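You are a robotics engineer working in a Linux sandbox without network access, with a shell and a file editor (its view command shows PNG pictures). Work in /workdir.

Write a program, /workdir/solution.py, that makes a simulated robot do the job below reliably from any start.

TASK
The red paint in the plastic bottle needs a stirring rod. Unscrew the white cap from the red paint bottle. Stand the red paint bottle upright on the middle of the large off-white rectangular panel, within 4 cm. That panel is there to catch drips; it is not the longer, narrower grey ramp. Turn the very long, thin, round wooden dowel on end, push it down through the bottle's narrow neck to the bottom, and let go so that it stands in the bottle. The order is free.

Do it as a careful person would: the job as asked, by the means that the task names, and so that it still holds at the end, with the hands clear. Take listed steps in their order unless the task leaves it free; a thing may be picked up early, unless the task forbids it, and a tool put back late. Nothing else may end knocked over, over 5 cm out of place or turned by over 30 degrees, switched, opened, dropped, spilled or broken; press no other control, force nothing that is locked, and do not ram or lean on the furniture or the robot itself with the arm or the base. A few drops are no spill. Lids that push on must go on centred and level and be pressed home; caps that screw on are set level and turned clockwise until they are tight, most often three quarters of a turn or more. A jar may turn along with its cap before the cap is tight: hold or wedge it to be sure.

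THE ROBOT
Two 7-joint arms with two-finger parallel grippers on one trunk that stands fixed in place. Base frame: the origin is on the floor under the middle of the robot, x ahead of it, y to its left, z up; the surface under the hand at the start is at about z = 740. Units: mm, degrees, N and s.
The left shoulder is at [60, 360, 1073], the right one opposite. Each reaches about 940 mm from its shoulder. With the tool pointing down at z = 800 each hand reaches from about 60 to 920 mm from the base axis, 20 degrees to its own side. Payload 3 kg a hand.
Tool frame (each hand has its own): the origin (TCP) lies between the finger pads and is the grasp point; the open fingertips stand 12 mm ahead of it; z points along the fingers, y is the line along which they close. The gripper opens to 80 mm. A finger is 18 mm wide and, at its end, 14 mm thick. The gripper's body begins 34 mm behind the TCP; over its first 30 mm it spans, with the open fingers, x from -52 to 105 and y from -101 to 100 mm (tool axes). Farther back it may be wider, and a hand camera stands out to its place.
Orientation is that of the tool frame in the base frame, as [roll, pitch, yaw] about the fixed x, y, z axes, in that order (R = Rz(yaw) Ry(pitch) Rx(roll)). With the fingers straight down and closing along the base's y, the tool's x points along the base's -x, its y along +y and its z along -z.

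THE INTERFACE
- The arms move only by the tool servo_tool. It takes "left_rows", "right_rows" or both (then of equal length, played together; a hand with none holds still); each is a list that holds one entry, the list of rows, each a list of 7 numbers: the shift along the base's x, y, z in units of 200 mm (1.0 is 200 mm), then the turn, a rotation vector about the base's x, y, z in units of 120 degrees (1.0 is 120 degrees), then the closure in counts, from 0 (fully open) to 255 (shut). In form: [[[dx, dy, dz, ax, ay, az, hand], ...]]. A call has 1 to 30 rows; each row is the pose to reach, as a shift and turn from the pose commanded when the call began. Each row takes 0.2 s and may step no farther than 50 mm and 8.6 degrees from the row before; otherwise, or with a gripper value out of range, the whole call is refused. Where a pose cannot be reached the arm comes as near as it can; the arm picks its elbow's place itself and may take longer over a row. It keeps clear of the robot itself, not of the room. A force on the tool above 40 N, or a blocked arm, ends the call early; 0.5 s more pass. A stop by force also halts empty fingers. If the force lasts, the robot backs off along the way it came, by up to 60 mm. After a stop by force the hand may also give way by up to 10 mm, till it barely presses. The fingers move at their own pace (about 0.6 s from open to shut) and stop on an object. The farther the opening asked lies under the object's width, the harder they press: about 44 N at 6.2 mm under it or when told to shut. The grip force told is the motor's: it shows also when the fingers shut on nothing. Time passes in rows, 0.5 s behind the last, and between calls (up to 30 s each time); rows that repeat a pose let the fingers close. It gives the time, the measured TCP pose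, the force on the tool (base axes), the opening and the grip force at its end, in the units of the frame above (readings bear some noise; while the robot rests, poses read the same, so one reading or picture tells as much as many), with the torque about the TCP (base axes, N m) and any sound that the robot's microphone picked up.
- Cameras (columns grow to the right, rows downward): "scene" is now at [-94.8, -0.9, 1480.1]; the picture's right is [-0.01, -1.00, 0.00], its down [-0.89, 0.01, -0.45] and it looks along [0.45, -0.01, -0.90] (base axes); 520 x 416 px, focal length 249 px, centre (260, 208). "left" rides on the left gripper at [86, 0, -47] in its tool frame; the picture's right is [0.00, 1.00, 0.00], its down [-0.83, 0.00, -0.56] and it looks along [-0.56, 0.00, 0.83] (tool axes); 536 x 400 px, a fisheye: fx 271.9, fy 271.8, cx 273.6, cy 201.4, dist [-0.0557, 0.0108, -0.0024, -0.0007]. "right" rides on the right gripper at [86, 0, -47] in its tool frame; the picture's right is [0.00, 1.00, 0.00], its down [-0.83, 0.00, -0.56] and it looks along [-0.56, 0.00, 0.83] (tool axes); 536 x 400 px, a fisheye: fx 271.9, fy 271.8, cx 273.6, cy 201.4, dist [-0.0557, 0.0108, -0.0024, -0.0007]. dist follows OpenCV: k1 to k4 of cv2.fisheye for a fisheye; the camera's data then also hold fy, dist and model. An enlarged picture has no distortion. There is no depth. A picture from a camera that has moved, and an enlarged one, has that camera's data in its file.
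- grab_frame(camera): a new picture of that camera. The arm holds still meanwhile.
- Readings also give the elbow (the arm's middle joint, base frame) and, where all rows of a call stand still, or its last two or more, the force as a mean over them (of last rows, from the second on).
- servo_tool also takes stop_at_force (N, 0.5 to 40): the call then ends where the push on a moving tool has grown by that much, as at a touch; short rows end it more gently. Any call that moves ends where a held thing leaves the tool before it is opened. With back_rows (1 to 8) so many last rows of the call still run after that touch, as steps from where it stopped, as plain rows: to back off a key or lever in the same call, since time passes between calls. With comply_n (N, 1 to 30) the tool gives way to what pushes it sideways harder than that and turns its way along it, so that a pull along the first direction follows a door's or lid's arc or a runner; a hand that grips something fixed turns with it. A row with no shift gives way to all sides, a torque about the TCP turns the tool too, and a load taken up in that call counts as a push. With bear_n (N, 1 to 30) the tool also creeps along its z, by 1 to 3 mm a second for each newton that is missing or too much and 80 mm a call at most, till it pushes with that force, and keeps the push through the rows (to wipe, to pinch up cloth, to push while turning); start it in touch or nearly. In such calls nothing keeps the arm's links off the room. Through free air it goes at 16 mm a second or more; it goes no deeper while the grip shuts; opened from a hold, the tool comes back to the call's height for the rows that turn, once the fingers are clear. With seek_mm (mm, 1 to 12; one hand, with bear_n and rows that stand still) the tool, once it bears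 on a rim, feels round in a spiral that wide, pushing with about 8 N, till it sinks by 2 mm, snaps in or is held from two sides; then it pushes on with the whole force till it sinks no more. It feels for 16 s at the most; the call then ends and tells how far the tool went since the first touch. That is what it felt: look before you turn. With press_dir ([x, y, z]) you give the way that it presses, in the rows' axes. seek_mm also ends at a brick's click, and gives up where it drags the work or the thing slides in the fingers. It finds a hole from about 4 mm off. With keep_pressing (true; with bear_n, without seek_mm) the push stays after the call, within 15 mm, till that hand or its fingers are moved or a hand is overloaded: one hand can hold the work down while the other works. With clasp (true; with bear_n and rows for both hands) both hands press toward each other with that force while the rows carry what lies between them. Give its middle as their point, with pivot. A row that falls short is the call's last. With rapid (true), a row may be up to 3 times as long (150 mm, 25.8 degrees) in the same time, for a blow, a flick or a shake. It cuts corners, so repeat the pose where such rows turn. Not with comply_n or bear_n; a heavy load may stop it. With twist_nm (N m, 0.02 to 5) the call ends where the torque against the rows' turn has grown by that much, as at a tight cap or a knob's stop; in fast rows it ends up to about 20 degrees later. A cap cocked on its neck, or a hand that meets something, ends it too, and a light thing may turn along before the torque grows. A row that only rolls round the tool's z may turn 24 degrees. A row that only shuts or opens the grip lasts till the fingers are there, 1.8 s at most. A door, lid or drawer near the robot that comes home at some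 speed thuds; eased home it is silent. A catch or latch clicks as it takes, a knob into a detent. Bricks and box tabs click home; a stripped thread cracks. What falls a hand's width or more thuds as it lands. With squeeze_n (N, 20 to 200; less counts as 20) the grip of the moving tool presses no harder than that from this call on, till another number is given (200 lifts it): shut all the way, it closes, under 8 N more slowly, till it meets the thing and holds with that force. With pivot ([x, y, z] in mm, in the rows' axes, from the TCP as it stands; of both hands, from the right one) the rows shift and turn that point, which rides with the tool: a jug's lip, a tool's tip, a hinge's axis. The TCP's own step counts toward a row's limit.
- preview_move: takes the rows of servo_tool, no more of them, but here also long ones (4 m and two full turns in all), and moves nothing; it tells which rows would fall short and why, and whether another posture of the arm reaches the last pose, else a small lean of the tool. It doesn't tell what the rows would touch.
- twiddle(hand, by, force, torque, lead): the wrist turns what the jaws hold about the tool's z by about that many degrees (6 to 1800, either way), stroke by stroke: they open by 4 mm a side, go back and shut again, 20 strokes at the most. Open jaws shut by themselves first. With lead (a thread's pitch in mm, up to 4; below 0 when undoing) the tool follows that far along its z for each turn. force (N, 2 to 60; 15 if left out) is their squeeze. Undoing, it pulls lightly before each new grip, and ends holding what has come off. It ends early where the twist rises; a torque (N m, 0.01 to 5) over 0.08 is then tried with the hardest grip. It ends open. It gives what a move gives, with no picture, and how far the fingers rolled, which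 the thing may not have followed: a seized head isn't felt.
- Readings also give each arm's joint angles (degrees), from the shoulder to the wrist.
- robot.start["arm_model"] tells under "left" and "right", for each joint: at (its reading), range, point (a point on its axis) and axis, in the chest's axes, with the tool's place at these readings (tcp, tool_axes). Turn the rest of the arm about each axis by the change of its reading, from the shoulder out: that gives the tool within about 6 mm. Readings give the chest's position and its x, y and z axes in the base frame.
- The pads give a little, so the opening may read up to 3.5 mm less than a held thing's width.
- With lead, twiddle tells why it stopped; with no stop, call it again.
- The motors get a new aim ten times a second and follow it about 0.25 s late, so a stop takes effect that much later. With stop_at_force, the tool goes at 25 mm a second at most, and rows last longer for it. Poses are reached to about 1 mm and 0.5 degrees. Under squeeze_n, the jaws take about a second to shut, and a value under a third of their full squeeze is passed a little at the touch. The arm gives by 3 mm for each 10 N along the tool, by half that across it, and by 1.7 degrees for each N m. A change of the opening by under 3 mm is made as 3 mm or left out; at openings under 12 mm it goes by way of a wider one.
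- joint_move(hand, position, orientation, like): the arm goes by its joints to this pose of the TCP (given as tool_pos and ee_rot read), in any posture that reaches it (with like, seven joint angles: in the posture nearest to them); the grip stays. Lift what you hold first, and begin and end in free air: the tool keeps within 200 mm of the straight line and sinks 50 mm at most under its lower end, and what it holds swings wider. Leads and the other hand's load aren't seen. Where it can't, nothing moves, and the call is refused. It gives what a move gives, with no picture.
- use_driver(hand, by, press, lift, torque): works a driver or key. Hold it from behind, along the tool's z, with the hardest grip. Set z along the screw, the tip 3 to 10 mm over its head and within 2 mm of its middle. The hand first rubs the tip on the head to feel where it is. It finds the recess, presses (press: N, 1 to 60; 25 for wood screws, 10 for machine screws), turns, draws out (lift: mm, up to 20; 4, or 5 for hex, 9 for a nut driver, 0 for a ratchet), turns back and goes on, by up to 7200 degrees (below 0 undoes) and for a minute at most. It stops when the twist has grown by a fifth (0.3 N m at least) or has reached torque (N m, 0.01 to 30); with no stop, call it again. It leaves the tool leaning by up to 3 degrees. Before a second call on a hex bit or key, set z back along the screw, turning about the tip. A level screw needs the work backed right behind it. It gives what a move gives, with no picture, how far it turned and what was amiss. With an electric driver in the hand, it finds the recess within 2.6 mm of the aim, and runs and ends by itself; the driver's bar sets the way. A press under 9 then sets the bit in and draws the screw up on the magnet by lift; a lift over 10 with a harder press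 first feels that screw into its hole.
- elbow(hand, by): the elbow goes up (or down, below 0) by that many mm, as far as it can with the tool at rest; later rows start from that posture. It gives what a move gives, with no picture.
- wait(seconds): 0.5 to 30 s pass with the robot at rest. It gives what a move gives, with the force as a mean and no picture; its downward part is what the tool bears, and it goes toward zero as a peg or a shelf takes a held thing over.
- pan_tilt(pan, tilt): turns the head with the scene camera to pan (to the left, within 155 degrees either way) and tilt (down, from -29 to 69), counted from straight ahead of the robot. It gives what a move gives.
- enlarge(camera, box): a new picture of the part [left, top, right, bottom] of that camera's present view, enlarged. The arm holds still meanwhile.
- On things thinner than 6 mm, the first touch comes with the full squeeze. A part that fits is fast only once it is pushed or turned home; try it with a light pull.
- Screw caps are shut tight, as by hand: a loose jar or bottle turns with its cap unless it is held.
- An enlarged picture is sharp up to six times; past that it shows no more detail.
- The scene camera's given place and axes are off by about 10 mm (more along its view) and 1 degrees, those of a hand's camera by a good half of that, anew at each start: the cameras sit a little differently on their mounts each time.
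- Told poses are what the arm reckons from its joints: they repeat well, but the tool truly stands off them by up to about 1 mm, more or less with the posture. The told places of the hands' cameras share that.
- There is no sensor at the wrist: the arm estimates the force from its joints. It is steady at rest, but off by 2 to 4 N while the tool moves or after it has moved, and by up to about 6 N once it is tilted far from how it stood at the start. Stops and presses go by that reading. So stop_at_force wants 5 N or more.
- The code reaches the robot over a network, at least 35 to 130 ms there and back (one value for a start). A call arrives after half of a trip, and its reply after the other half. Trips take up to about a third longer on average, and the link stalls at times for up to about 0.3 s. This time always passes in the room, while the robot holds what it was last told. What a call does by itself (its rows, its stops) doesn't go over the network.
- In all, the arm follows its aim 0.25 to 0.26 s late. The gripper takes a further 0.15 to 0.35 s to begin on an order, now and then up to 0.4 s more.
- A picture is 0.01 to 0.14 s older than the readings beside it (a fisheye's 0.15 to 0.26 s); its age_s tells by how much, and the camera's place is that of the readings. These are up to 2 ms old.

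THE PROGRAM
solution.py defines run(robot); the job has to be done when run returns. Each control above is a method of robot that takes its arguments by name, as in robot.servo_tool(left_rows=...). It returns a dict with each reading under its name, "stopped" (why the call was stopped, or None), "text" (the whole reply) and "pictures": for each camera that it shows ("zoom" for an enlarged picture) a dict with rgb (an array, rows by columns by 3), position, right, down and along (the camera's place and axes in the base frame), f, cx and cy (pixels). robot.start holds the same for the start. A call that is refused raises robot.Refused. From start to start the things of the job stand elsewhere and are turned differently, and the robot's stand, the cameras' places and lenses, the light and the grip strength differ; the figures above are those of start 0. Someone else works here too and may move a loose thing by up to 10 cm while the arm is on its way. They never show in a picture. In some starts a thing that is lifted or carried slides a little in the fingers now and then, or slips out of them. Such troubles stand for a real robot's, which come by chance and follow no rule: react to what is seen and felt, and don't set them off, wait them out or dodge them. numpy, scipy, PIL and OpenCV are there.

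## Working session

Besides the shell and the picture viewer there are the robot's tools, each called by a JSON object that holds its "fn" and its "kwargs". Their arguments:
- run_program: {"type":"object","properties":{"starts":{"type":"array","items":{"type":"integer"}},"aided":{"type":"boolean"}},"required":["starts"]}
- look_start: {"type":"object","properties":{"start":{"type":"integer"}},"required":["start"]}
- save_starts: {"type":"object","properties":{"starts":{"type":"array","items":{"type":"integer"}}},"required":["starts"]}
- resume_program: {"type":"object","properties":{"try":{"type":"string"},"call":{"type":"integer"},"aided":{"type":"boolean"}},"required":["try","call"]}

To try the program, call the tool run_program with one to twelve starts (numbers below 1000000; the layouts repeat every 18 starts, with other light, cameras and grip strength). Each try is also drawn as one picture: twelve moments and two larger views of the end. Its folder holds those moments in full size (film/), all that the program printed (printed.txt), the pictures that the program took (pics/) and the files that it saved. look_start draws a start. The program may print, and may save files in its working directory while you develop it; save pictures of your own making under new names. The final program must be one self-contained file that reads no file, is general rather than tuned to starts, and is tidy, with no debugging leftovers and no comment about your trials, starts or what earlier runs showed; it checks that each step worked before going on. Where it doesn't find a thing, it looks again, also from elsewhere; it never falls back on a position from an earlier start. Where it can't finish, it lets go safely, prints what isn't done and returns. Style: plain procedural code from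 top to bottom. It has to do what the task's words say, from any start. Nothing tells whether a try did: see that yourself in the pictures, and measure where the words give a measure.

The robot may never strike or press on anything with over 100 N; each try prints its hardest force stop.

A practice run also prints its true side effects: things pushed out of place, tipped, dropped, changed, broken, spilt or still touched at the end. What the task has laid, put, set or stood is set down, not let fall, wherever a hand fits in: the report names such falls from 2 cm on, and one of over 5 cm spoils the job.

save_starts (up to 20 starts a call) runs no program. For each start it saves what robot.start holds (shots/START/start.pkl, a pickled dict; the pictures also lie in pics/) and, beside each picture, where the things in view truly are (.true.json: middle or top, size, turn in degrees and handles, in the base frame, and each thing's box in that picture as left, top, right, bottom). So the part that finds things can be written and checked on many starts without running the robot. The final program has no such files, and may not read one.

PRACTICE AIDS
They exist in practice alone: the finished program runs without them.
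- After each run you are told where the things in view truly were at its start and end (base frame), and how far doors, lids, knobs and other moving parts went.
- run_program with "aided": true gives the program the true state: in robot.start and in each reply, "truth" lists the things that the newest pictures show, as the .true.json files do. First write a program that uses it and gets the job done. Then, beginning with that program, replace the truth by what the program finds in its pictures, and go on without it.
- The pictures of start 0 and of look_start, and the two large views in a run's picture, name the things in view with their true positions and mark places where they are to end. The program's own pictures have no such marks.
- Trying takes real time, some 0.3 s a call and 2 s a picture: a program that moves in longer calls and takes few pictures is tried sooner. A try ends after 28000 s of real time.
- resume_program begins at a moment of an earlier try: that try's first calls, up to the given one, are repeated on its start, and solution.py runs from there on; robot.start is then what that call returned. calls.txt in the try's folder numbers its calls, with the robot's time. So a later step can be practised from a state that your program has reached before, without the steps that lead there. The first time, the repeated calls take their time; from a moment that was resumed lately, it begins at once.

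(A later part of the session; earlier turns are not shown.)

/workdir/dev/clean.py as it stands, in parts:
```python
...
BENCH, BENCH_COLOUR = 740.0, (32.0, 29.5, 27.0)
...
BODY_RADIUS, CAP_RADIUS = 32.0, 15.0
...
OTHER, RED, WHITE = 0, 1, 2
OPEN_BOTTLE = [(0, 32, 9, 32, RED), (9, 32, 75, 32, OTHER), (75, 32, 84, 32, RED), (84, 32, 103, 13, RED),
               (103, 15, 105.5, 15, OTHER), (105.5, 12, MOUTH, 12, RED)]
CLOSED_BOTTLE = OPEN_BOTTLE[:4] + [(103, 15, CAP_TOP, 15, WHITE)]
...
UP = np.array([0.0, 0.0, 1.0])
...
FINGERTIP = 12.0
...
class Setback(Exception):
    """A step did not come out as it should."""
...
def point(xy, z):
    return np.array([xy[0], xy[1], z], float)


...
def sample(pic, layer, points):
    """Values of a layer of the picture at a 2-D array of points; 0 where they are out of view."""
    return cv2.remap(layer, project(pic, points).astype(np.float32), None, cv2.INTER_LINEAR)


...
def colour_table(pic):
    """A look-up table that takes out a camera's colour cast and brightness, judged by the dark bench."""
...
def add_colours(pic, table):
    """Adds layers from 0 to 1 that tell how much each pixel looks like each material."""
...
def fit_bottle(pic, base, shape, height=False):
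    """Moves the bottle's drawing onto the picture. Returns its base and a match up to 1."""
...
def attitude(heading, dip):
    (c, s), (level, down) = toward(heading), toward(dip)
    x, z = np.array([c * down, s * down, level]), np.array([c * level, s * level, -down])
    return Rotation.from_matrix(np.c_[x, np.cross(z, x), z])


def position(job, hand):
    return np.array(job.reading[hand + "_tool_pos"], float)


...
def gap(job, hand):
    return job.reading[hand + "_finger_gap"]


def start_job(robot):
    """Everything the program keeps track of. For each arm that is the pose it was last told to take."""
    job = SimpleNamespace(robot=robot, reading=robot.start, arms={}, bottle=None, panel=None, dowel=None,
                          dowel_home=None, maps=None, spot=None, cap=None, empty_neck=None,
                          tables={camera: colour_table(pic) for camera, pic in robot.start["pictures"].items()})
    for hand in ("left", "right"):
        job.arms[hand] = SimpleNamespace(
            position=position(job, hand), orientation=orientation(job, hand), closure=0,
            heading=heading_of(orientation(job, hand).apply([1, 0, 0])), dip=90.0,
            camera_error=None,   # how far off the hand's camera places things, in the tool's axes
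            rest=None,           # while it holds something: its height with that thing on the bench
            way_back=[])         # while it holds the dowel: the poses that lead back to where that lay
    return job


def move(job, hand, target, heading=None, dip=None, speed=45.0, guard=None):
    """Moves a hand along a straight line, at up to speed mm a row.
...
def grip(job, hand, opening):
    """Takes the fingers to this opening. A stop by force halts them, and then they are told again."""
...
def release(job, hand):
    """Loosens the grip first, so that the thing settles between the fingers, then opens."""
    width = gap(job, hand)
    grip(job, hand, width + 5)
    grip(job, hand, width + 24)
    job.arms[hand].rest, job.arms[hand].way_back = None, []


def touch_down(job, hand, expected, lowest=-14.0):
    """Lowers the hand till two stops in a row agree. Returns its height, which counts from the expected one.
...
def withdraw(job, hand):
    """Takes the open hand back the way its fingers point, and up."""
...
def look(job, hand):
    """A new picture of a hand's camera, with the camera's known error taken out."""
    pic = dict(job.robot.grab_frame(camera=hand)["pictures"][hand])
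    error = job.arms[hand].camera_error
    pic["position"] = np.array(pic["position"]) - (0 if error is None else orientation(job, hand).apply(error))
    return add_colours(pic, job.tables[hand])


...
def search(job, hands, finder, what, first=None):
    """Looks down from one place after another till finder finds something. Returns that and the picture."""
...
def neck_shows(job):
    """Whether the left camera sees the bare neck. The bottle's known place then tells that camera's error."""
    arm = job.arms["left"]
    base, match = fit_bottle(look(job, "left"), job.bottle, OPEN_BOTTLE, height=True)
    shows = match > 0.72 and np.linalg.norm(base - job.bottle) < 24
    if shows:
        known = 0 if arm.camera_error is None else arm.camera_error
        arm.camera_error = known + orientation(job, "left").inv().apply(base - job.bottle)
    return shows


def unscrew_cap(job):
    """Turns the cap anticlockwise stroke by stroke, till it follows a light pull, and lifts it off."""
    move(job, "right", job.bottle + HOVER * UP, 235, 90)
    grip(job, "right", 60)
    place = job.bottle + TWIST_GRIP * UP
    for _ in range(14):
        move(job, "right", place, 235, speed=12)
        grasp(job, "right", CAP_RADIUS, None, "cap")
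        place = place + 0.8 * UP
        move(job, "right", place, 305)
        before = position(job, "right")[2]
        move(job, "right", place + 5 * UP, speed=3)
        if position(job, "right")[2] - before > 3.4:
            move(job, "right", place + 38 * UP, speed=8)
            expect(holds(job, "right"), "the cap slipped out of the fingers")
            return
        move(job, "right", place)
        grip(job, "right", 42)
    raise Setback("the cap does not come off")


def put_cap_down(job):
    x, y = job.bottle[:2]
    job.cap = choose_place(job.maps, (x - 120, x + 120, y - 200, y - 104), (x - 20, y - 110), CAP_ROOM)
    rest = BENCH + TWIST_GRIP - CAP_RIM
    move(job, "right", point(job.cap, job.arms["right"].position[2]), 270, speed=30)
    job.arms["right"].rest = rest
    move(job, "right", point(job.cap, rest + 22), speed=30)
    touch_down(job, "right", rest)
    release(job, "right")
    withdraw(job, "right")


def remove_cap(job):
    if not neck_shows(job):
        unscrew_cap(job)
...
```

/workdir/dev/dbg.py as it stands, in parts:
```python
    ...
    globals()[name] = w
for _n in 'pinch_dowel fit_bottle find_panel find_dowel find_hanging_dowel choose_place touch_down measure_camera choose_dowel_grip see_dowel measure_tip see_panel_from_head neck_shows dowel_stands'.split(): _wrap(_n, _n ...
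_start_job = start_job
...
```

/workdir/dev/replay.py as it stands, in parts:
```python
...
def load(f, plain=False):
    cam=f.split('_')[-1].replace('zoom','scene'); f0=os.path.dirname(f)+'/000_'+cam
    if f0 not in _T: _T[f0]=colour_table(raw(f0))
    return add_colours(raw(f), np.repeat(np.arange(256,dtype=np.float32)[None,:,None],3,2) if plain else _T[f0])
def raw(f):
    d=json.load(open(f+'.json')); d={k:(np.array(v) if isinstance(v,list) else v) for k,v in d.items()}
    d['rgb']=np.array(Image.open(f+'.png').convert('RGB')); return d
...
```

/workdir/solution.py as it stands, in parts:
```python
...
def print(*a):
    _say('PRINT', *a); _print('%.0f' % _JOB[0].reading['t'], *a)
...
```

View /workdir/runs/041_start10102/film.png

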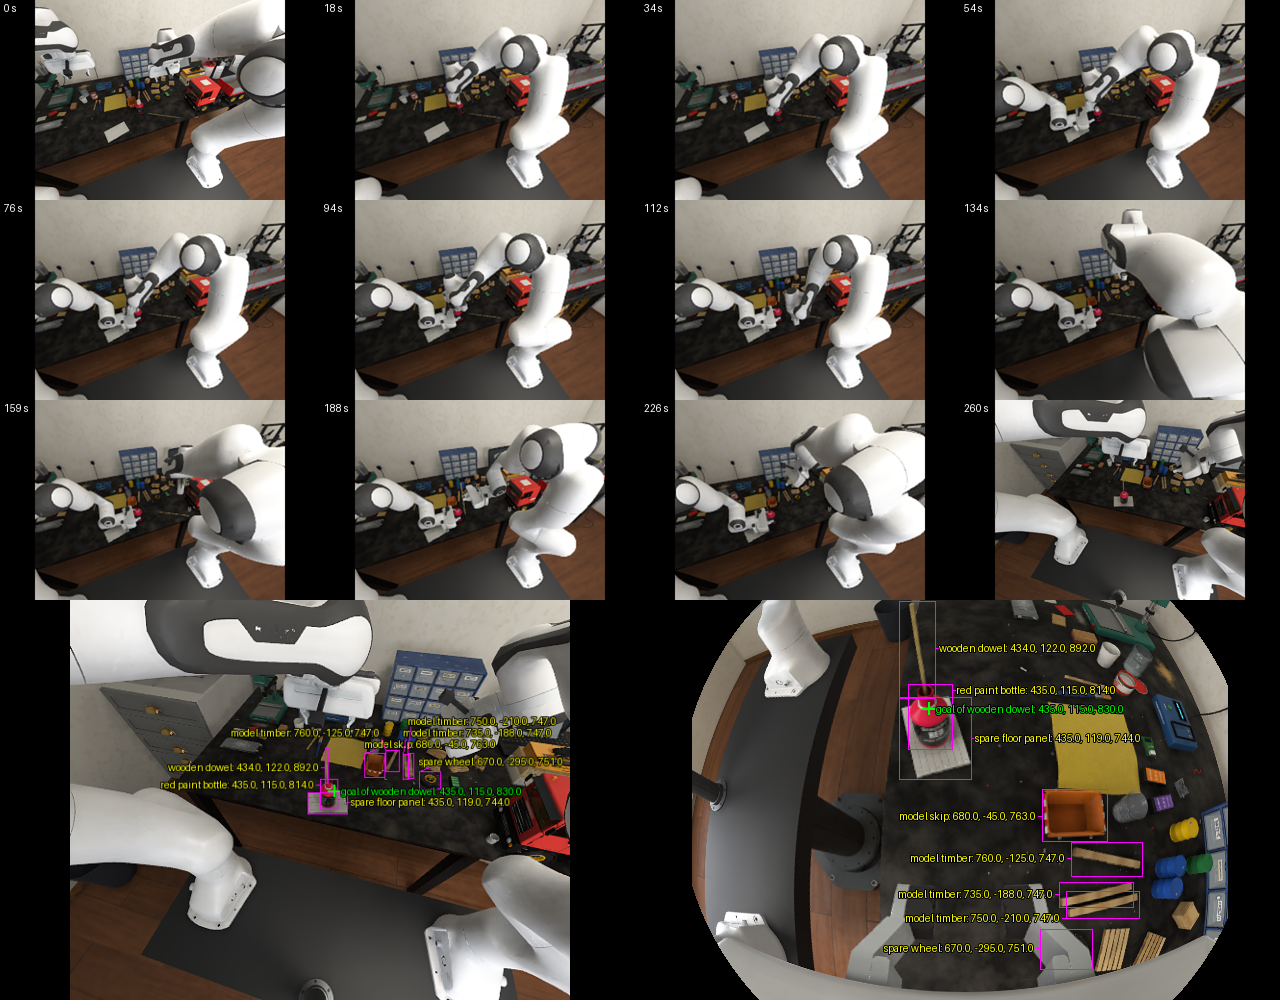

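View /workdir/pics/x.png

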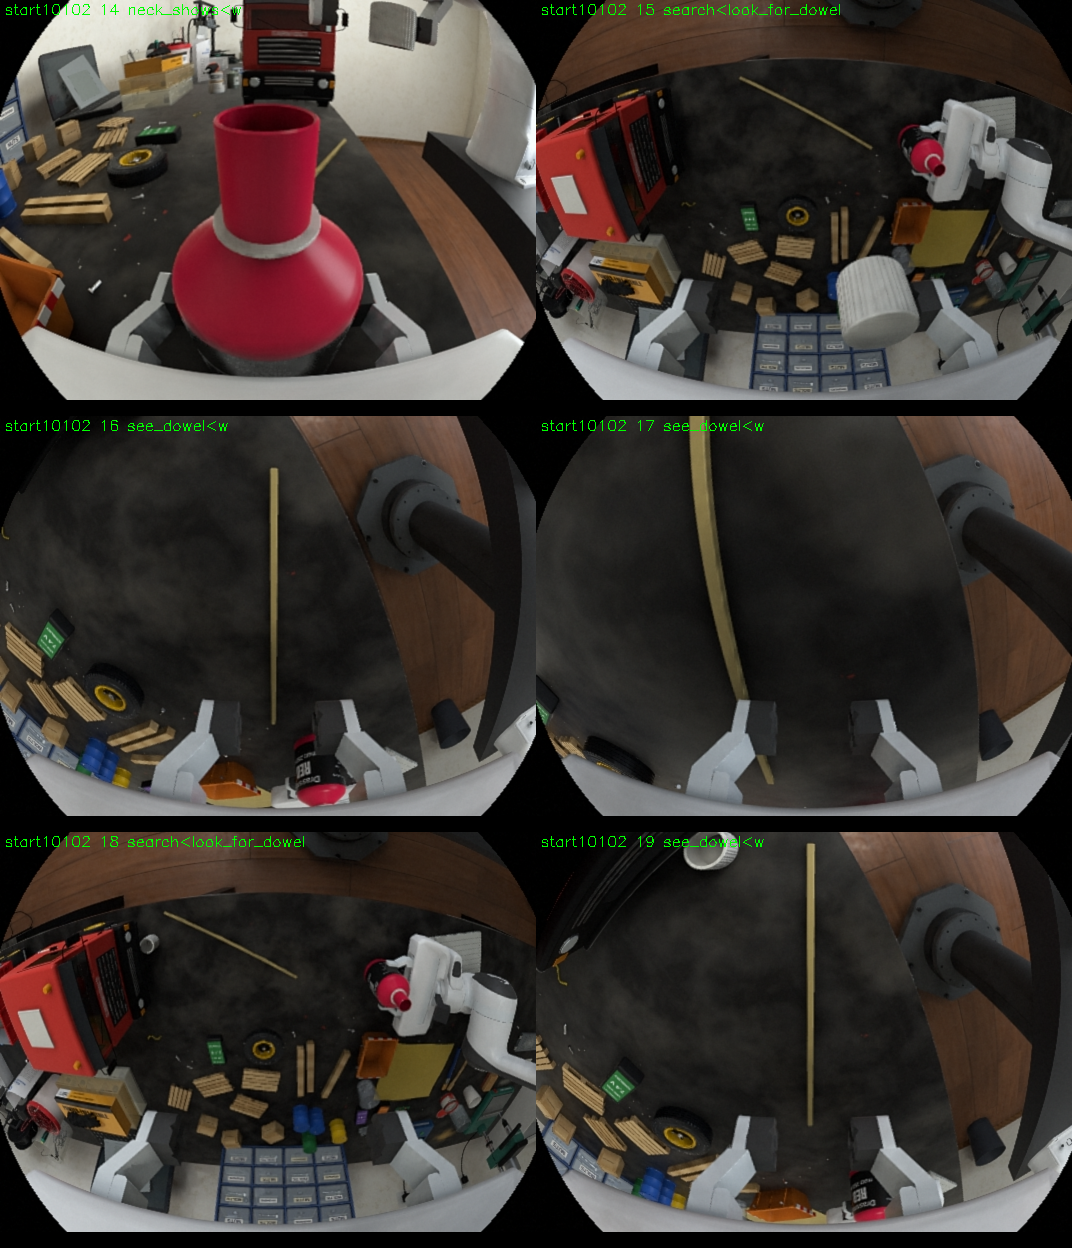

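```bash
cd /workdir; awk '$0 ~ / (10[0-9]|11[0-9]|12[0-9])(\.[0-9])? ?s/' runs/041_start10102/calls.txt | cut -c1-150 | head -30; head -3 runs/041_start10102/calls.txt | cut -c1-200; grep -l "SOUND" runs/*/trace.txt | xargs grep -H -B1 SOUND | cut -c1-150 | head -40; sed -n 66,84p runs/041_start10102/trace.txt | cut -c1-150
```

```text
64 101.1 s servo_tool
65 104.8 s servo_tool
66 106.0 s servo_tool
67 108.0 s servo_tool
68 110.2 s servo_tool
69 112.2 s servo_tool
70 113.9 s servo_tool
71 115.7 s servo_tool
72 118.7 s servo_tool
73 120.3 s servo_tool
74 121.9 s servo_tool
75 123.1 s servo_tool
76 125.5 s servo_tool
77 125.6 s grab_frame
78 127.3 s servo_tool
79 129.1 s servo_tool
1 2.6 s servo_tool
2 2.7 s grab_frame
3 5.0 s servo_tool
runs/016_start0/trace.txt- 164.7   r [474.7, -74.5, 1083.3] F[1.3, 0.4, -2.2] gap 9.5 q -23 -5 35 144 100 85 39  
runs/016_start0/trace.txt:   SOUND ['heard: thud']
--
runs/016_start1/trace.txt- 158.0   r [475.0, -71.4, 1083.6] F[-0.5, 2.3, -3.3] gap 9.6 q -22 -5 35 144 101 84 39  
runs/016_start1/trace.txt:   SOUND ['heard: thud']
--
runs/016_start1/trace.txt- 193.3   r [472.7, -123.4, 942.1] F[-0.6, 0.6, -1.9] gap 0.0 q -2 0 33 138 -2 44 -22 stopped in row 10 (right hand): the hel
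runs/016_start1/trace.txt:   SOUND ['heard: thud']
--
runs/016_start14/trace.txt- 192.8   r [478.3, 28.6, 1084.5] F[-0.2, -2.8, -4.0] gap 9.9 q -25 2 52 136 109 70 38  
runs/016_start14/trace.txt:   SOUND ['heard: thud']
--
runs/016_start4/trace.txt- 160.8   r [488.1, -193.9, 1083.6] F[-5.1, 2.5, -0.3] gap 9.9 q -58 -5 51 143 86 97 39  
runs/016_start4/trace.txt:   SOUND ['heard: thud']
--
runs/016_start4/trace.txt- 329.3   l [423.7, 192.7, 1090.5] F[-0.9, -2.6, 1.2] gap 79.9 q 0 -29 5 151 58 67 65  
runs/016_start4/trace.txt:   SOUND ['heard: thud, thud, thud']
--
runs/016_start7/trace.txt- 105.8   r [465.5, -71.7, 909.7] F[0.6, 0.1, 2.6] gap 35.0 q -4 8 39 137 -8 36 -48  
runs/016_start7/trace.txt:   SOUND ['heard: thud']
--
runs/016_start7/trace.txt- 161.7   r [489.7, -75.9, 1083.7] F[-3.1, 0.2, 2.3] gap 9.6 q -10 -2 22 142 99 82 40  
runs/016_start7/trace.txt:   SOUND ['heard: thud']
--
runs/016_start9/trace.txt- 174.8   r [477.8, -65.6, 980.0] F[0.0, -0.2, 0.9] gap 9.6 q -10 -2 42 137 23 38 105  
runs/016_start9/trace.txt:   SOUND ['heard: thud']
--
runs/018_start112/trace.txt- 163.9   r [478.3, -189.1, 1083.2] F[-2.8, 1.2, -0.2] gap 11.8 q -49 -23 44 153 100 91 44  
runs/018_start112/trace.txt:   SOUND ['heard: thud']
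--
runs/018_start113/trace.txt- 189.2   r [437.3, -66.6, 1083.7] F[1.5, 1.6, 1.6] gap 11.8 q -43 -20 55 147 98 90 46  
runs/018_start113/trace.txt:   SOUND ['heard: thud']
--
runs/018_start114/trace.txt- 164.2   r [467.0, -65.9, 1083.6] F[-4.0, 3.1, -0.4] gap 11.6 q -23 -24 45 152 117 66 49  
runs/018_start114/trace.txt:   SOUND ['heard: thud']
--
runs/018_start115/trace.txt- 162.0   r [532.0, -63.7, 1083.2] F[3.1, 1.7, -2.1] gap 11.7 q -18 12 31 121 74 84 48  
runs/018_start115/trace.txt:   SOUND ['heard: thud']
--
runs/018_start116/trace.txt- 196.7   r [471.4, -57.1, 1083.7] F[-0.1, -2.2, -2.3] gap 11.8 q -34 0 49 133 78 83 47  
  65.0   r [498.3, -65.7, 869.2] F[-0.9, 0.9, 0.9] gap 29.1 G27.2 q 0 18 33 131 -18 33 -8  
  68.6   r [497.5, -65.6, 869.9] F[-1.9, 1.3, 0.9] gap 29.1 G27.0 q -12 22 44 130 -26 36 -72  
  69.8   r [497.5, -66.5, 872.1] F[-0.4, 1.4, -9.7] gap 29.1 G27.2 q -12 21 45 131 -25 36 -73  
  70.8   r [497.8, -65.3, 869.9] F[-2.7, 0.5, -2.0] gap 29.1 G26.9 q -12 22 44 130 -26 36 -72  
  72.2   r [498.2, -65.7, 870.2] F[0.4, 0.2, -0.4] gap 42.1 G0.1 q -12 22 44 130 -26 36 -72  
  75.8   r [498.4, -65.7, 870.2] F[0.8, 0.4, 0.6] gap 42.1 G0.0 q 0 18 32 131 -17 33 -9  
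  77.0   r [498.2, -65.5, 870.2] F[0.7, 1.0, 0.5] gap 29.1 G27.1 q 0 18 32 131 -16 33 -8  
  80.7   r [497.7, -65.6, 870.9] F[-1.4, 1.0, -0.1] gap 29.1 G27.2 q -12 22 45 130 -26 36 -72  
  81.9   r [497.9, -65.9, 872.5] F[-1.9, 0.2, -8.4] gap 29.1 G26.7 q -13 21 45 130 -26 36 -72  
  82.9   r [498.0, -65.6, 870.9] F[-4.2, 0.4, 0.1] gap 29.1 G27.0 q -12 22 45 130 -26 36 -72  
  84.1   r [498.4, -66.1, 870.6] F[0.0, 0.4, 0.8] gap 42.1 G0.0 q -12 22 45 130 -26 36 -72  
  87.8   r [498.0, -66.0, 870.5] F[-0.1, 0.8, 0.0] gap 42.1 G0.2 q 0 18 32 131 -17 33 -8  
  89.0   r [497.9, -65.9, 870.6] F[-1.2, 0.9, 0.2] gap 29.1 G27.1 q 0 18 32 131 -17 33 -8  
  92.6   r [497.5, -65.9, 871.1] F[-0.4, 1.3, 0.7] gap 29.1 G26.5 q -13 22 45 131 -26 35 -72  
  94.0   r [497.9, -66.1, 873.4] F[-0.5, 0.2, -9.8] gap 29.1 G27.0 q -13 21 45 130 -26 36 -72  
  95.1   r [497.6, -65.7, 871.2] F[-1.9, -0.6, -1.5] gap 29.1 G27.1 q -12 22 45 130 -26 36 -72  
  96.3   r [498.8, -65.9, 871.5] F[1.4, 1.0, 0.0] gap 42.1 G0.0 q -12 22 45 130 -26 36 -72  
  99.9   r [498.3, -65.9, 871.3] F[0.4, 0.7, 0.2] gap 42.1 G0.0 q 0 18 32 131 -17 33 -9  
 101.1   r [498.0, -65.8, 871.1] F[-0.5, 1.5, 0.4] gap 28.6 G27.1 q 0 18 32 131 -17 33 -8  
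```

```bash
cd /workdir; cat > dev/exp_cap.py <<'EOF'


import json
from PIL import Image
def resume_job(robot):
    tabs = {}
    for c in ("scene", "left", "right"):
        f = "/workdir/runs/041_start10102/pics/000_" + c
        tabs[c] = np.repeat(np.arange(256, dtype=np.float32)[None, :, None], 3, 2)
    robot.start["pictures"] = {}
    job = start_job(robot); job.tables = tabs
    job.arms["left"].heading, job.arms["left"].dip, job.arms["left"].closure = 270, 0, 89
    return job
def tell(job, tag):
    r = job.robot.grab_frame(camera="right")
    print(tag, position(job, "right"), gap(job, "right"), job.reading["right_ft_force"], [(t["centre"], t.get("tilt"), t["yaw"]) for t in r["truth"] if t["name"] == "lid"])
def run(robot):
    job = resume_job(robot)
    arm = job.arms["right"]; arm.closure = 198
    tell(job, "held")
    w = gap(job, "right")
    grip(job, "right", w + 5); tell(job, "loose")
    grip(job, "right", w + 24); tell(job, "open")
    move(job, "right", arm.position + 15 * UP, speed=10); tell(job, "up15")
    move(job, "right", arm.position + 25 * UP, speed=10); tell(job, "up40")
EOF
cat dev/clean.py dev/exp_cap.py > solution.py
```

```text
(no output)
```

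{"fn": "resume_program", "kwargs": {"try": "041_start10102", "call": 73, "aided": true}}

```text
start 10102: the program ran to its end; ended at 126 s after 9 calls; force stops 0; side effects: paint red is still touched; paint red/cap is still touched; picture: runs/042_start10102/film.png
truly, at the start (base frame, mm): red paint bottle middle [567.0, -95.0, 806.0], turned 23.0 degrees; spare floor panel middle [435.0, 119.0, 744.0], turned -74.0 degrees; wooden dowel middle [450.0, -272.0, 742.0], turned -30.0 degrees; lid middle [567.0, -95.0, 862.0], turned 23.0 degrees; far cab door middle [549.0, -595.0, 899.0], turned to 0.0 degrees (shut 0.0, open 80.0); spare wheel middle [670.0, -295.0, 751.0], turned -90.0 degrees; near cab door middle [375.0, -595.0, 899.0], turned to 0.0 degrees (shut 0.0, open 80.0); green battery middle [680.0, -400.0, 750.0], turned -86.0 degrees; model timber middle [735.0, -188.0, 747.0], turned -85.0 degrees; model timber middle [750.0, -210.0, 747.0], turned -86.0 degrees; model truck middle [462.0, -807.0, 885.0], turned -90.0 degrees; model skip middle [680.0, -45.0, 763.0], turned 0.0 degrees; model pallet middle [775.0, -305.0, 745.0], turned -99.0 degrees
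truly, at the end (base frame, mm): red paint bottle middle [497.0, -67.0, 806.0], turned 23.0 degrees; spare floor panel middle [435.0, 119.0, 744.0], turned -74.0 degrees; wooden dowel middle [450.0, -272.0, 742.0], turned -30.0 degrees; lid middle [421.0, -172.0, 795.0], turned -92.0 degrees; stray screw middle [632.0, -107.0, 742.0], turned -106.0 degrees; model skip middle [680.0, -45.0, 763.0], turned 0.0 degrees; stray screw middle [641.0, -231.0, 742.0], turned 20.0 degrees; spare wheel middle [670.0, -295.0, 751.0], turned -90.0 degrees; model timber middle [735.0, -188.0, 747.0], turned -85.0 degrees; model timber middle [760.0, -125.0, 747.0], turned -104.0 degrees; model timber middle [750.0, -210.0, 747.0], turned -86.0 degrees; cup of nuts middle [805.0, -35.0, 770.0], turned -90.0 degrees; yellow duster middle [773.0, 106.0, 740.0], its own corners [[673.0, 210.0, 741.0], [667.0, 12.0, 741.0], [866.0, 6.0, 742.0], [872.0, 203.0, 741.0]], 100% lying open; green battery middle [680.0, -400.0, 750.0], turned -86.0 degrees; model pallet middle [775.0, -305.0, 745.0], turned -99.0 degrees; paint brush middle [764.0, 241.0, 745.0], turned 5.0 degrees
truly, parts that move: far cab door turns from 0 (shut) to 80 (open) degrees: 0 at the start, 0 to 0 on the way, 0 at the end; near cab door turns from 0 (shut) to 80 (open) degrees: 0 at the start, 0 to 0 on the way, 0 at the end
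held [ 432.9 -170.8  759.9] 28.6 [-0.8, 1.0, 0.9] [([433.0, -172.0, 754.0], 0, -92.0)]
loose [ 432.9 -170.8  759.9] 33.5 [-0.7, 1.0, 0.6] [([431.0, -172.0, 754.0], 2, -92.0)]
open [ 432.9 -170.8  759.9] 52.5 [-0.6, 1.0, 0.6] [([421.0, -172.0, 754.0], 2, -92.0)]
up15 [ 433.2 -171.1  774.5] 52.5 [0.3, 1.2, -0.6] [([421.0, -172.0, 769.0], 1, -92.0)]
up40 [ 432.9 -170.9  800. ] 52.5 [0.2, 1.1, -0.2] [([421.0, -172.0, 795.0], 1, -92.0)]
```

```bash
cd /workdir; ls runs/042_start10102/pics; python3 - <<'EOF'
import glob,numpy as np,cv2
fs=sorted(glob.glob('runs/042_start10102/pics/*_right.png'))[-5:]
ims=[cv2.resize(cv2.imread(f)[200:400,130:420],None,fx=1.5,fy=1.5,interpolation=cv2.INTER_CUBIC) for f in fs]; ims.append(0*ims[0])
cv2.imwrite('pics/x.png',np.clip(1.4*np.vstack([np.hstack(ims[:3]),np.hstack(ims[3:])]),0,255).astype(np.uint8))
EOF
```

```text
094_right.json
094_right.png
096_right.json
096_right.png
098_right.json
098_right.png
100_right.json
100_right.png
103_right.json
103_right.png
```

View /workdir/pics/x.png

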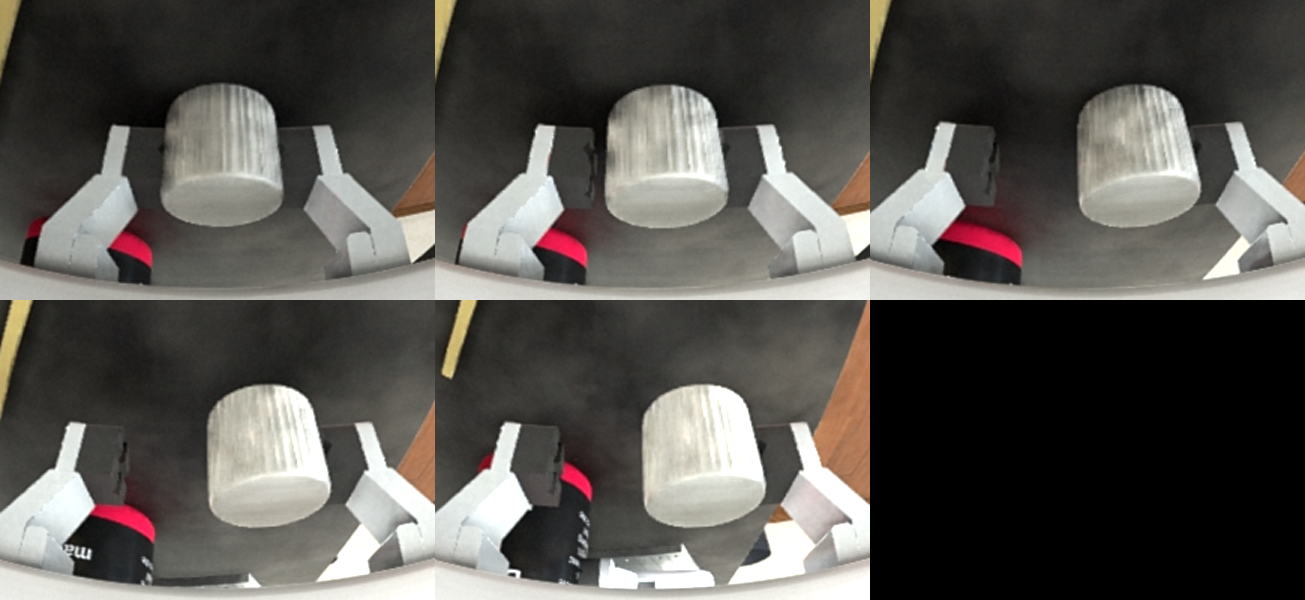

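```bash
cd /workdir; python3 - <<'EOF'
s=open('dev/exp_cap.py').read()
s=s[:s.index('def run(robot):')]+'''
def run(robot):
    job = resume_job(robot)
    arm = job.arms["right"]; arm.closure = 198
    w = gap(job, "right"); home = arm.position.copy()
    def test(tag):
        p = arm.position.copy()
        move(job, "right", p + 10 * UP, speed=10); tell(job, tag); move(job, "right", p, speed=5)
    grip(job, "right", w + 5); grip(job, "right", w + 24); test("open")
    grip(job, "right", w - 10); grip(job, "right", w + 5); grip(job, "right", w + 24); test("regrip")
    move(job, "right", home - 2 * UP, speed=2); tell(job, "down2"); test("after2")
    move(job, "right", home - 4 * UP, speed=2); tell(job, "down4"); test("after4")
    move(job, "right", home - 6 * UP, speed=2); tell(job, "down6"); test("after6")
    grip(job, "right", 80); test("wide")
'''
open('dev/exp_cap.py','w').write(s)
EOF
cat dev/clean.py dev/exp_cap.py > solution.py
```

```text
(no output)
```

{"fn": "resume_program", "kwargs": {"try": "041_start10102", "call": 73, "aided": true}}

```text
start 10102: the program ran to its end; ended at 147 s after 30 calls; force stops 0; side effects: paint red is still touched; picture: runs/043_start10102/film.png
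truly, at the start (base frame, mm): red paint bottle middle [567.0, -95.0, 806.0], turned 23.0 degrees; spare floor panel middle [435.0, 119.0, 744.0], turned -74.0 degrees; wooden dowel middle [450.0, -272.0, 742.0], turned -30.0 degrees; lid middle [567.0, -95.0, 862.0], turned 23.0 degrees; far cab door middle [549.0, -595.0, 899.0], turned to 0.0 degrees (shut 0.0, open 80.0); spare wheel middle [670.0, -295.0, 751.0], turned -90.0 degrees; near cab door middle [375.0, -595.0, 899.0], turned to 0.0 degrees (shut 0.0, open 80.0); green battery middle [680.0, -400.0, 750.0], turned -86.0 degrees; model timber middle [735.0, -188.0, 747.0], turned -85.0 degrees; model timber middle [750.0, -210.0, 747.0], turned -86.0 degrees; model truck middle [462.0, -807.0, 885.0], turned -90.0 degrees; model skip middle [680.0, -45.0, 763.0], turned 0.0 degrees; model pallet middle [775.0, -305.0, 745.0], turned -99.0 degrees
truly, at the end (base frame, mm): red paint bottle middle [497.0, -67.0, 806.0], turned 23.0 degrees; spare floor panel middle [435.0, 119.0, 744.0], turned -74.0 degrees; wooden dowel middle [450.0, -272.0, 742.0], turned -30.0 degrees; lid middle [431.0, -171.0, 754.0], turned -94.0 degrees; stray screw middle [632.0, -107.0, 742.0], turned -106.0 degrees; model skip middle [680.0, -45.0, 763.0], turned 0.0 degrees; stray screw middle [641.0, -231.0, 742.0], turned 20.0 degrees; spare wheel middle [670.0, -295.0, 751.0], turned -90.0 degrees; model timber middle [735.0, -188.0, 747.0], turned -85.0 degrees; model timber middle [760.0, -125.0, 747.0], turned -104.0 degrees; model timber middle [750.0, -210.0, 747.0], turned -86.0 degrees; cup of nuts middle [805.0, -35.0, 770.0], turned -90.0 degrees; yellow duster middle [773.0, 106.0, 740.0], its own corners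 [[673.0, 210.0, 741.0], [667.0, 12.0, 741.0], [866.0, 6.0, 742.0], [872.0, 203.0, 741.0]], 100% lying open; green battery middle [680.0, -400.0, 750.0], turned -86.0 degrees; model pallet middle [775.0, -305.0, 745.0], turned -99.0 degrees; blue model drum middle [895.0, -200.0, 771.0], turned -90.0 degrees
truly, parts that move: far cab door turns from 0 (shut) to 80 (open) degrees: 0 at the start, 0 to 0 on the way, 0 at the end; near cab door turns from 0 (shut) to 80 (open) degrees: 0 at the start, 0 to 0 on the way, 0 at the end
open [ 433.  -170.8  769.6] 52.5 [0.1, 0.0, -0.4] [([421.0, -172.0, 764.0], 1, -92.0)]
regrip [ 433.1 -171.2  769.4] 52.8 [0.1, 1.6, -0.7] [([431.0, -171.0, 754.0], 0, -94.0)]
down2 [ 433.2 -171.3  758.3] 52.8 [0.9, 0.4, 0.5] [([431.0, -171.0, 754.0], 0, -94.0)]
after2 [ 432.9 -171.4  767.7] 52.8 [0.8, -0.4, 0.8] [([431.0, -171.0, 754.0], 0, -94.0)]
down4 [ 433.4 -170.9  756.4] 52.8 [0.7, 0.9, 0.0] [([431.0, -171.0, 754.0], 0, -94.0)]
after4 [ 432.9 -170.9  766.1] 52.8 [-0.3, 0.5, -0.3] [([431.0, -171.0, 754.0], 0, -94.0)]
down6 [ 433.2 -170.5  753.8] 52.8 [-0.3, 1.1, 0.8] [([431.0, -171.0, 754.0], 0, -94.0)]
after6 [ 432.8 -171.3  763.5] 52.8 [-0.1, 0.6, 1.0] [([431.0, -171.0, 754.0], 0, -94.0)]
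wide [ 433.  -171.2  763.6] 79.8 [0.2, 0.5, -0.5] [([431.0, -171.0, 754.0], 0, -94.0)]
```

```bash
cd /workdir; python3 - <<'EOF'
s=open('dev/exp_cap.py').read()
s=s[:s.index('def run(robot):')]+'''
CAP = [(0, 15, 28, 15, WHITE)]
def run(robot):
    job = resume_job(robot)
    arm = job.arms["right"]; arm.closure = 198
    w = gap(job, "right"); home = arm.position.copy()
    def fit(): print("   fit", fit_bottle(look(job, "right"), point(home, BENCH), CAP))
    def test(tag):
        p = arm.position.copy()
        move(job, "right", home + 12 * UP, speed=10); tell(job, tag); fit(); move(job, "right", p, speed=5)
    fit()
    grip(job, "right", w + 5); grip(job, "right", w + 24); fit(); test("open")
    move(job, "right", home - 2 * UP, speed=2); test("after2")
    move(job, "right", home - 4 * UP, speed=2); test("after4")
    move(job, "right", home - 6 * UP, speed=2); test("after6")
    move(job, "right", home, speed=2)
    grip(job, "right", w - 10); grip(job, "right", w + 5); grip(job, "right", w + 24); fit(); test("regrip")
'''
open('dev/exp_cap.py','w').write(s)
EOF
cat dev/clean.py dev/exp_cap.py > solution.py; grep errors runs/041_start10102/trace.txt
```

```text
 259.9 errors ['[-7.4 -1.8 12.7]', '[-6.8  1.1  7.8]']
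```

{"fn": "resume_program", "kwargs": {"try": "041_start10102", "call": 73, "aided": true}}

```text
start 10102: the program ran to its end; ended at 148 s after 32 calls; force stops 0; side effects: paint red is still touched; paint red/cap is still touched; picture: runs/044_start10102/film.png
truly, at the start (base frame, mm): red paint bottle middle [567.0, -95.0, 806.0], turned 23.0 degrees; spare floor panel middle [435.0, 119.0, 744.0], turned -74.0 degrees; wooden dowel middle [450.0, -272.0, 742.0], turned -30.0 degrees; lid middle [567.0, -95.0, 862.0], turned 23.0 degrees; far cab door middle [549.0, -595.0, 899.0], turned to 0.0 degrees (shut 0.0, open 80.0); spare wheel middle [670.0, -295.0, 751.0], turned -90.0 degrees; near cab door middle [375.0, -595.0, 899.0], turned to 0.0 degrees (shut 0.0, open 80.0); green battery middle [680.0, -400.0, 750.0], turned -86.0 degrees; model timber middle [735.0, -188.0, 747.0], turned -85.0 degrees; model timber middle [750.0, -210.0, 747.0], turned -86.0 degrees; model truck middle [462.0, -807.0, 885.0], turned -90.0 degrees; model skip middle [680.0, -45.0, 763.0], turned 0.0 degrees; model pallet middle [775.0, -305.0, 745.0], turned -99.0 degrees
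truly, at the end (base frame, mm): red paint bottle middle [497.0, -67.0, 806.0], turned 23.0 degrees; spare floor panel middle [435.0, 119.0, 744.0], turned -74.0 degrees; wooden dowel middle [450.0, -272.0, 742.0], turned -30.0 degrees; lid middle [421.0, -171.0, 755.0], turned -89.0 degrees; stray screw middle [632.0, -107.0, 742.0], turned -106.0 degrees; model skip middle [680.0, -45.0, 763.0], turned 0.0 degrees; stray screw middle [641.0, -231.0, 742.0], turned 20.0 degrees; spare wheel middle [670.0, -295.0, 751.0], turned -90.0 degrees; model timber middle [735.0, -188.0, 747.0], turned -85.0 degrees; model timber middle [760.0, -125.0, 747.0], turned -104.0 degrees; model timber middle [750.0, -210.0, 747.0], turned -86.0 degrees; cup of nuts middle [805.0, -35.0, 770.0], turned -90.0 degrees; yellow duster middle [773.0, 106.0, 740.0], its own corners [[673.0, 210.0, 741.0], [667.0, 12.0, 741.0], [866.0, 6.0, 742.0], [872.0, 203.0, 741.0]], 100% lying open; green battery middle [680.0, -400.0, 750.0], turned -86.0 degrees; model pallet middle [775.0, -305.0, 745.0], turned -99.0 degrees; blue model drum middle [895.0, -200.0, 771.0], turned -90.0 degrees
truly, parts that move: far cab door turns from 0 (shut) to 80 (open) degrees: 0 at the start, 0 to 0 on the way, 0 at the end; near cab door turns from 0 (shut) to 80 (open) degrees: 0 at the start, 0 to 0 on the way, 0 at the end
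   fit (array([ 430.9 , -167.05,  740.  ]), np.float64(0.15122567358563893))
   fit (array([ 419.9, -164.8,  740. ]), np.float64(0.08754860710035099))
open [ 432.8 -171.4  771.9] 52.5 [0.8, 1.0, 0.1] [([421.0, -173.0, 766.0], 1, -92.0)]
   fit (array([ 417.9, -158.8,  740. ]), np.float64(0.5959513563506539))
after2 [ 433.4 -170.9  772.1] 52.5 [0.8, -0.1, 0.7] [([421.0, -172.0, 766.0], 1, -92.0)]
   fit (array([ 418.4, -158.8,  740. ]), np.float64(0.6168786872729102))
after4 [ 432.9 -170.9  771.6] 52.5 [0.2, 0.7, 0.0] [([421.0, -172.0, 766.0], 1, -92.0)]
   fit (array([ 417.9 , -157.55,  740.  ]), np.float64(0.5563696171400073))
after6 [ 433.3 -171.1  771.7] 52.5 [0.0, 0.2, -0.7] [([422.0, -171.0, 754.0], 0, -91.0)]
   fit (array([ 421.4 , -166.55,  740.  ]), np.float64(0.3731801612168481))
   fit (array([ 420.15, -166.55,  740.  ]), np.float64(0.14721099845258703))
regrip [ 433.2 -171.1  772.1] 52.5 [0.2, 1.1, 0.3] [([421.0, -172.0, 767.0], 3, -89.0)]
   fit (array([ 418.9 , -158.55,  740.  ]), np.float64(0.6457394744980972))
```

```bash
cd /workdir; cp dev/clean.py solution.py; cat > dev/t17.py <<'EOF'
import sys, glob, os, pickle, re
sys.path.insert(0,'/workdir/dev')
from replay import *
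np.set_printoptions(precision=1,linewidth=220)
tab=colour_table(raw('runs/041_start10102/pics/000_right'))
R=Rotation.from_euler('xyz',[180,0,270],degrees=True); R=attitude(270,90)
for f in sorted(glob.glob('runs/044_start10102/pics/*_right.png')+glob.glob('runs/043_start10102/pics/*_right.png')):
    if int(os.path.basename(f)[:3])<90: continue
    pic=add_colours(raw(f[:-4]),tab); z=pic['position'][2]-47
    if z<767: continue
    pic['position']=pic['position']-R.apply([-6.8,1.1,7.8])
    out=[]
    for a in (0,4,8,12,16,20):
        v=sample(pic,pic['smooth'],[[(433+s,-171-a,BENCH) for s in range(-30,31)]])[0].mean(1)
        out.append('%d: %2d (%d/%d)'%(a,(v>2*np.percentile(v,20)).sum(),np.percentile(v,85),np.percentile(v,20)))
    print(f[5:8],os.path.basename(f)[:3],'z%.0f'%z,' | '.join(out))
E=[]
for f in glob.glob('runs/*/trace.txt'):
    m=re.search(r"errors \['\[([^\]]*)\]', '\[([^\]]*)\]'\]",open(f).read())
    if m: E.append((f.split('start')[1][:-10],[np.array(x.split(),float) for x in m.groups()]))
E=np.array(list(dict(E).values())); print(E.shape)
for i in (0,1): print('sd',E[:,i].std(0),'mean',E[:,i].mean(0),'max',abs(E[:,i]).max(0),'norms',np.sort(np.linalg.norm(E[:,i],axis=1))[-8:])
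for d in sorted(glob.glob('runs/041_*')):
    tab=colour_table(raw(d+'/pics/000_left')); out=[]
    for l in pickle.load(open(d+'/log.pkl','rb')):
        if l['tag'].startswith('neck_shows'):
            pic=add_colours(dict(l['pic']),tab)
            (a,ma),(b,mb)=[fit_bottle(pic,l['bottle'],s,height=True) for s in (OPEN_BOTTLE,CLOSED_BOTTLE)]
            out.append('open %.2f d%2d closed %.2f d%2d'%(ma,np.linalg.norm(a-l['bottle']),mb,np.linalg.norm(b-l['bottle'])))
    print(d[9:].ljust(11),' | '.join(out))
EOF
python3 dev/t17.py
```

```text
043 098 z771 0: 25 (133/22) | 4: 15 (99/19) | 8:  0 (26/17) | 12:  0 (30/20) | 16:  0 (33/23) | 20:  0 (34/24)
043 105 z771 0: 32 (154/21) | 4: 34 (144/18) | 8: 26 (137/19) | 12: 19 (110/22) | 16:  0 (31/23) | 20:  0 (34/27)
043 111 z769 0: 32 (139/18) | 4: 30 (132/16) | 8: 26 (123/16) | 12: 19 (98/17) | 16:  0 (26/20) | 20:  0 (29/23)
043 116 z767 0: 33 (147/20) | 4: 32 (141/18) | 8: 28 (136/18) | 12: 22 (118/19) | 16:  7 (32/22) | 20:  0 (32/25)
044 100 z773 0: 23 (136/26) | 4:  0 (35/22) | 8:  0 (32/22) | 12:  0 (36/25) | 16:  0 (38/27) | 20:  0 (39/27)
044 101 z773 0: 23 (125/22) | 4:  0 (29/19) | 8:  0 (28/18) | 12:  0 (31/21) | 16:  0 (33/23) | 20:  0 (34/23)
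044 106 z773 0: 22 (126/23) | 4:  0 (28/19) | 8:  0 (29/20) | 12:  0 (31/23) | 16:  0 (33/24) | 20:  0 (35/25)
044 107 z773 0: 22 (119/21) | 4:  0 (27/18) | 8:  0 (27/18) | 12:  0 (30/21) | 16:  0 (32/23) | 20:  0 (33/23)
044 111 z773 0: 20 (119/20) | 4:  0 (25/17) | 8:  0 (28/19) | 12:  0 (30/21) | 16:  0 (32/23) | 20:  0 (33/23)
044 113 z773 0: 21 (122/22) | 4:  0 (28/18) | 8:  0 (29/20) | 12:  0 (32/22) | 16:  0 (34/24) | 20:  0 (35/25)
044 117 z773 0: 33 (142/21) | 4: 30 (137/21) | 8: 26 (128/20) | 12: 19 (86/20) | 16:  0 (33/21) | 20:  0 (34/25)
044 118 z773 0: 33 (147/23) | 4: 30 (143/23) | 8: 26 (136/21) | 12: 19 (92/22) | 16:  0 (35/23) | 20:  0 (36/26)
044 127 z773 0: 18 (148/23) | 4:  0 (30/20) | 8:  0 (30/22) | 12:  0 (33/23) | 16:  0 (34/25) | 20:  0 (36/26)
044 128 z773 0: 18 (155/24) | 4:  0 (32/22) | 8:  0 (33/23) | 12:  0 (35/26) | 16:  0 (37/27) | 20:  0 (39/28)
(78, 2, 3)
sd [5.4 3.6 6.9] mean [-1.9  0.   1.7] max [13.6  7.5 17. ] norms [14.8 15.1 15.2 16.6 17.9 18.  18.9 19.4]
sd [4.9 4.3 6.7] mean [-1.5 -0.3  2.1] max [13.9 10.2 17.3] norms [14.3 14.6 14.7 15.  15.  15.9 17.2 20.7]
start10020  open 0.12 d 8 closed 0.24 d 6 | open 0.88 d 5 closed 0.00 d 7
start10028  open 0.80 d44 closed 0.38 d13 | open 0.93 d12 closed 0.39 d40
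start10030  open 0.78 d39 closed 0.62 d11 | open 0.90 d11 closed 0.24 d76
start10042  open 0.09 d 9 closed 0.49 d 4 | open 0.88 d 4 closed 0.19 d72
start10075  open 0.73 d38 closed 0.39 d 3 | open 0.95 d 3 closed 0.18 d33
start10077  open 0.13 d25 closed 0.48 d20 | open 0.85 d19 closed 0.14 d71
start10080  open 0.13 d23 closed 0.50 d19 | open 0.88 d18 closed 0.13 d67
start10087  open 0.09 d 5 closed 0.42 d 7 | open 0.87 d 7 closed 0.02 d 7
start10102  open 0.13 d26 closed 0.49 d15 | open 0.84 d14 closed 0.17 d73
start10103  open 0.70 d55 closed 0.27 d 8 | open 0.86 d 7 closed 0.03 d13
start10120  open 0.66 d39 closed 0.59 d 2 | open 0.89 d 3 closed 0.13 d54
start505    open 0.73 d40 closed 0.32 d12 | open 0.93 d12 closed 0.22 d64
```

```bash
cd /workdir; python3 - <<'EOF'
p='dev/p3_job.py'; s=open(p).read()
s=s.replace("np.linalg.norm(base - job.bottle) < 24","np.linalg.norm(base - job.bottle) < 29")
s=s.replace('''        place = place + 0.8 * UP
        move(job, "right", place, 305)
''','''        place, job.cap_turned = place + 0.8 * UP, True
        move(job, "right", place, 305)
''')
s=s.replace('''def put_cap_down(job):''','''def cap_stands(job):
    """Whether the cap reaches down to the bench on the side of the right camera."""
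    pic = look(job, "right")
    across = point(job.cap, BENCH) + [[(aside, -6, 0) for aside in range(-30, 31)]]
    value = sample(pic, pic["smooth"], across).mean(2)
    return np.count_nonzero(value > 2 * np.percentile(value, 20)) > 14


def leave_cap(job, rest):
    """Lets go of the standing cap. If it clings to a finger, it is gripped anew and wiped off against the bench."""
    release(job, "right")
    for _ in range(4):
        move(job, "right", job.arms["right"].position + 16 * UP, speed=8)
        if cap_stands(job):
            return
        move(job, "right", point(job.cap, rest), speed=3, guard=25)
        grip(job, "right", 2 * CAP_RADIUS - 12)
        release(job, "right")
        move(job, "right", point(job.cap, BENCH + FINGERTIP + 2), speed=2, guard=25)
    raise Setback("the cap does not stay on the bench")


def put_cap_down(job):''')
s=s.replace('''    touch_down(job, "right", rest)
    release(job, "right")
    withdraw(job, "right")


def remove_cap(job):
    if not neck_shows(job):''','''    touch_down(job, "right", rest)
    leave_cap(job, rest)
    withdraw(job, "right")


def remove_cap(job):
    if not (job.cap_turned and neck_shows(job)):''')
open(p,'w').write(s)
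p='dev/p2_motion.py'; s=open(p).read()
s=s.replace("spot=None, cap=None, empty_neck=None,","spot=None, cap=None, cap_turned=False, empty_neck=None,")
open(p,'w').write(s)
p='dev/dbg.py'; s=open(p).read()
s=s.replace("neck_shows dowel_stands","neck_shows dowel_stands cap_stands")
open(p,'w').write(s)
s=open('dev/exp_cap.py').read()
s=s[:s.index('CAP = [')]+'''
_cs = cap_stands
def cap_stands(job):
    r = _cs(job); tell(job, "   stands %s" % r); return r
def run(robot):
    job = resume_job(robot)
    arm = job.arms["right"]; arm.closure = 198; arm.camera_error = np.array([-6.8, 1.1, 7.8])
    job.cap = np.array([432.9, -171.0]); rest = 761.0
    for i in range(10):
        print("round", i)
        try: leave_cap(job, rest)
        except Setback as e: print(e)
        z = rest - 1 + (i % 3 - 1) * 1.0
        move(job, "right", point(job.cap, z), speed=5); grip(job, "right", 18)
        move(job, "right", point(job.cap, z + 12), speed=5); touch_down(job, "right", z)
    leave_cap(job, rest)
'''
open('dev/exp_cap.py','w').write(s)
EOF
dev/build.sh clean; cat dev/clean.py dev/exp_cap.py > solution.py
```

```text
1074 clean.py
```

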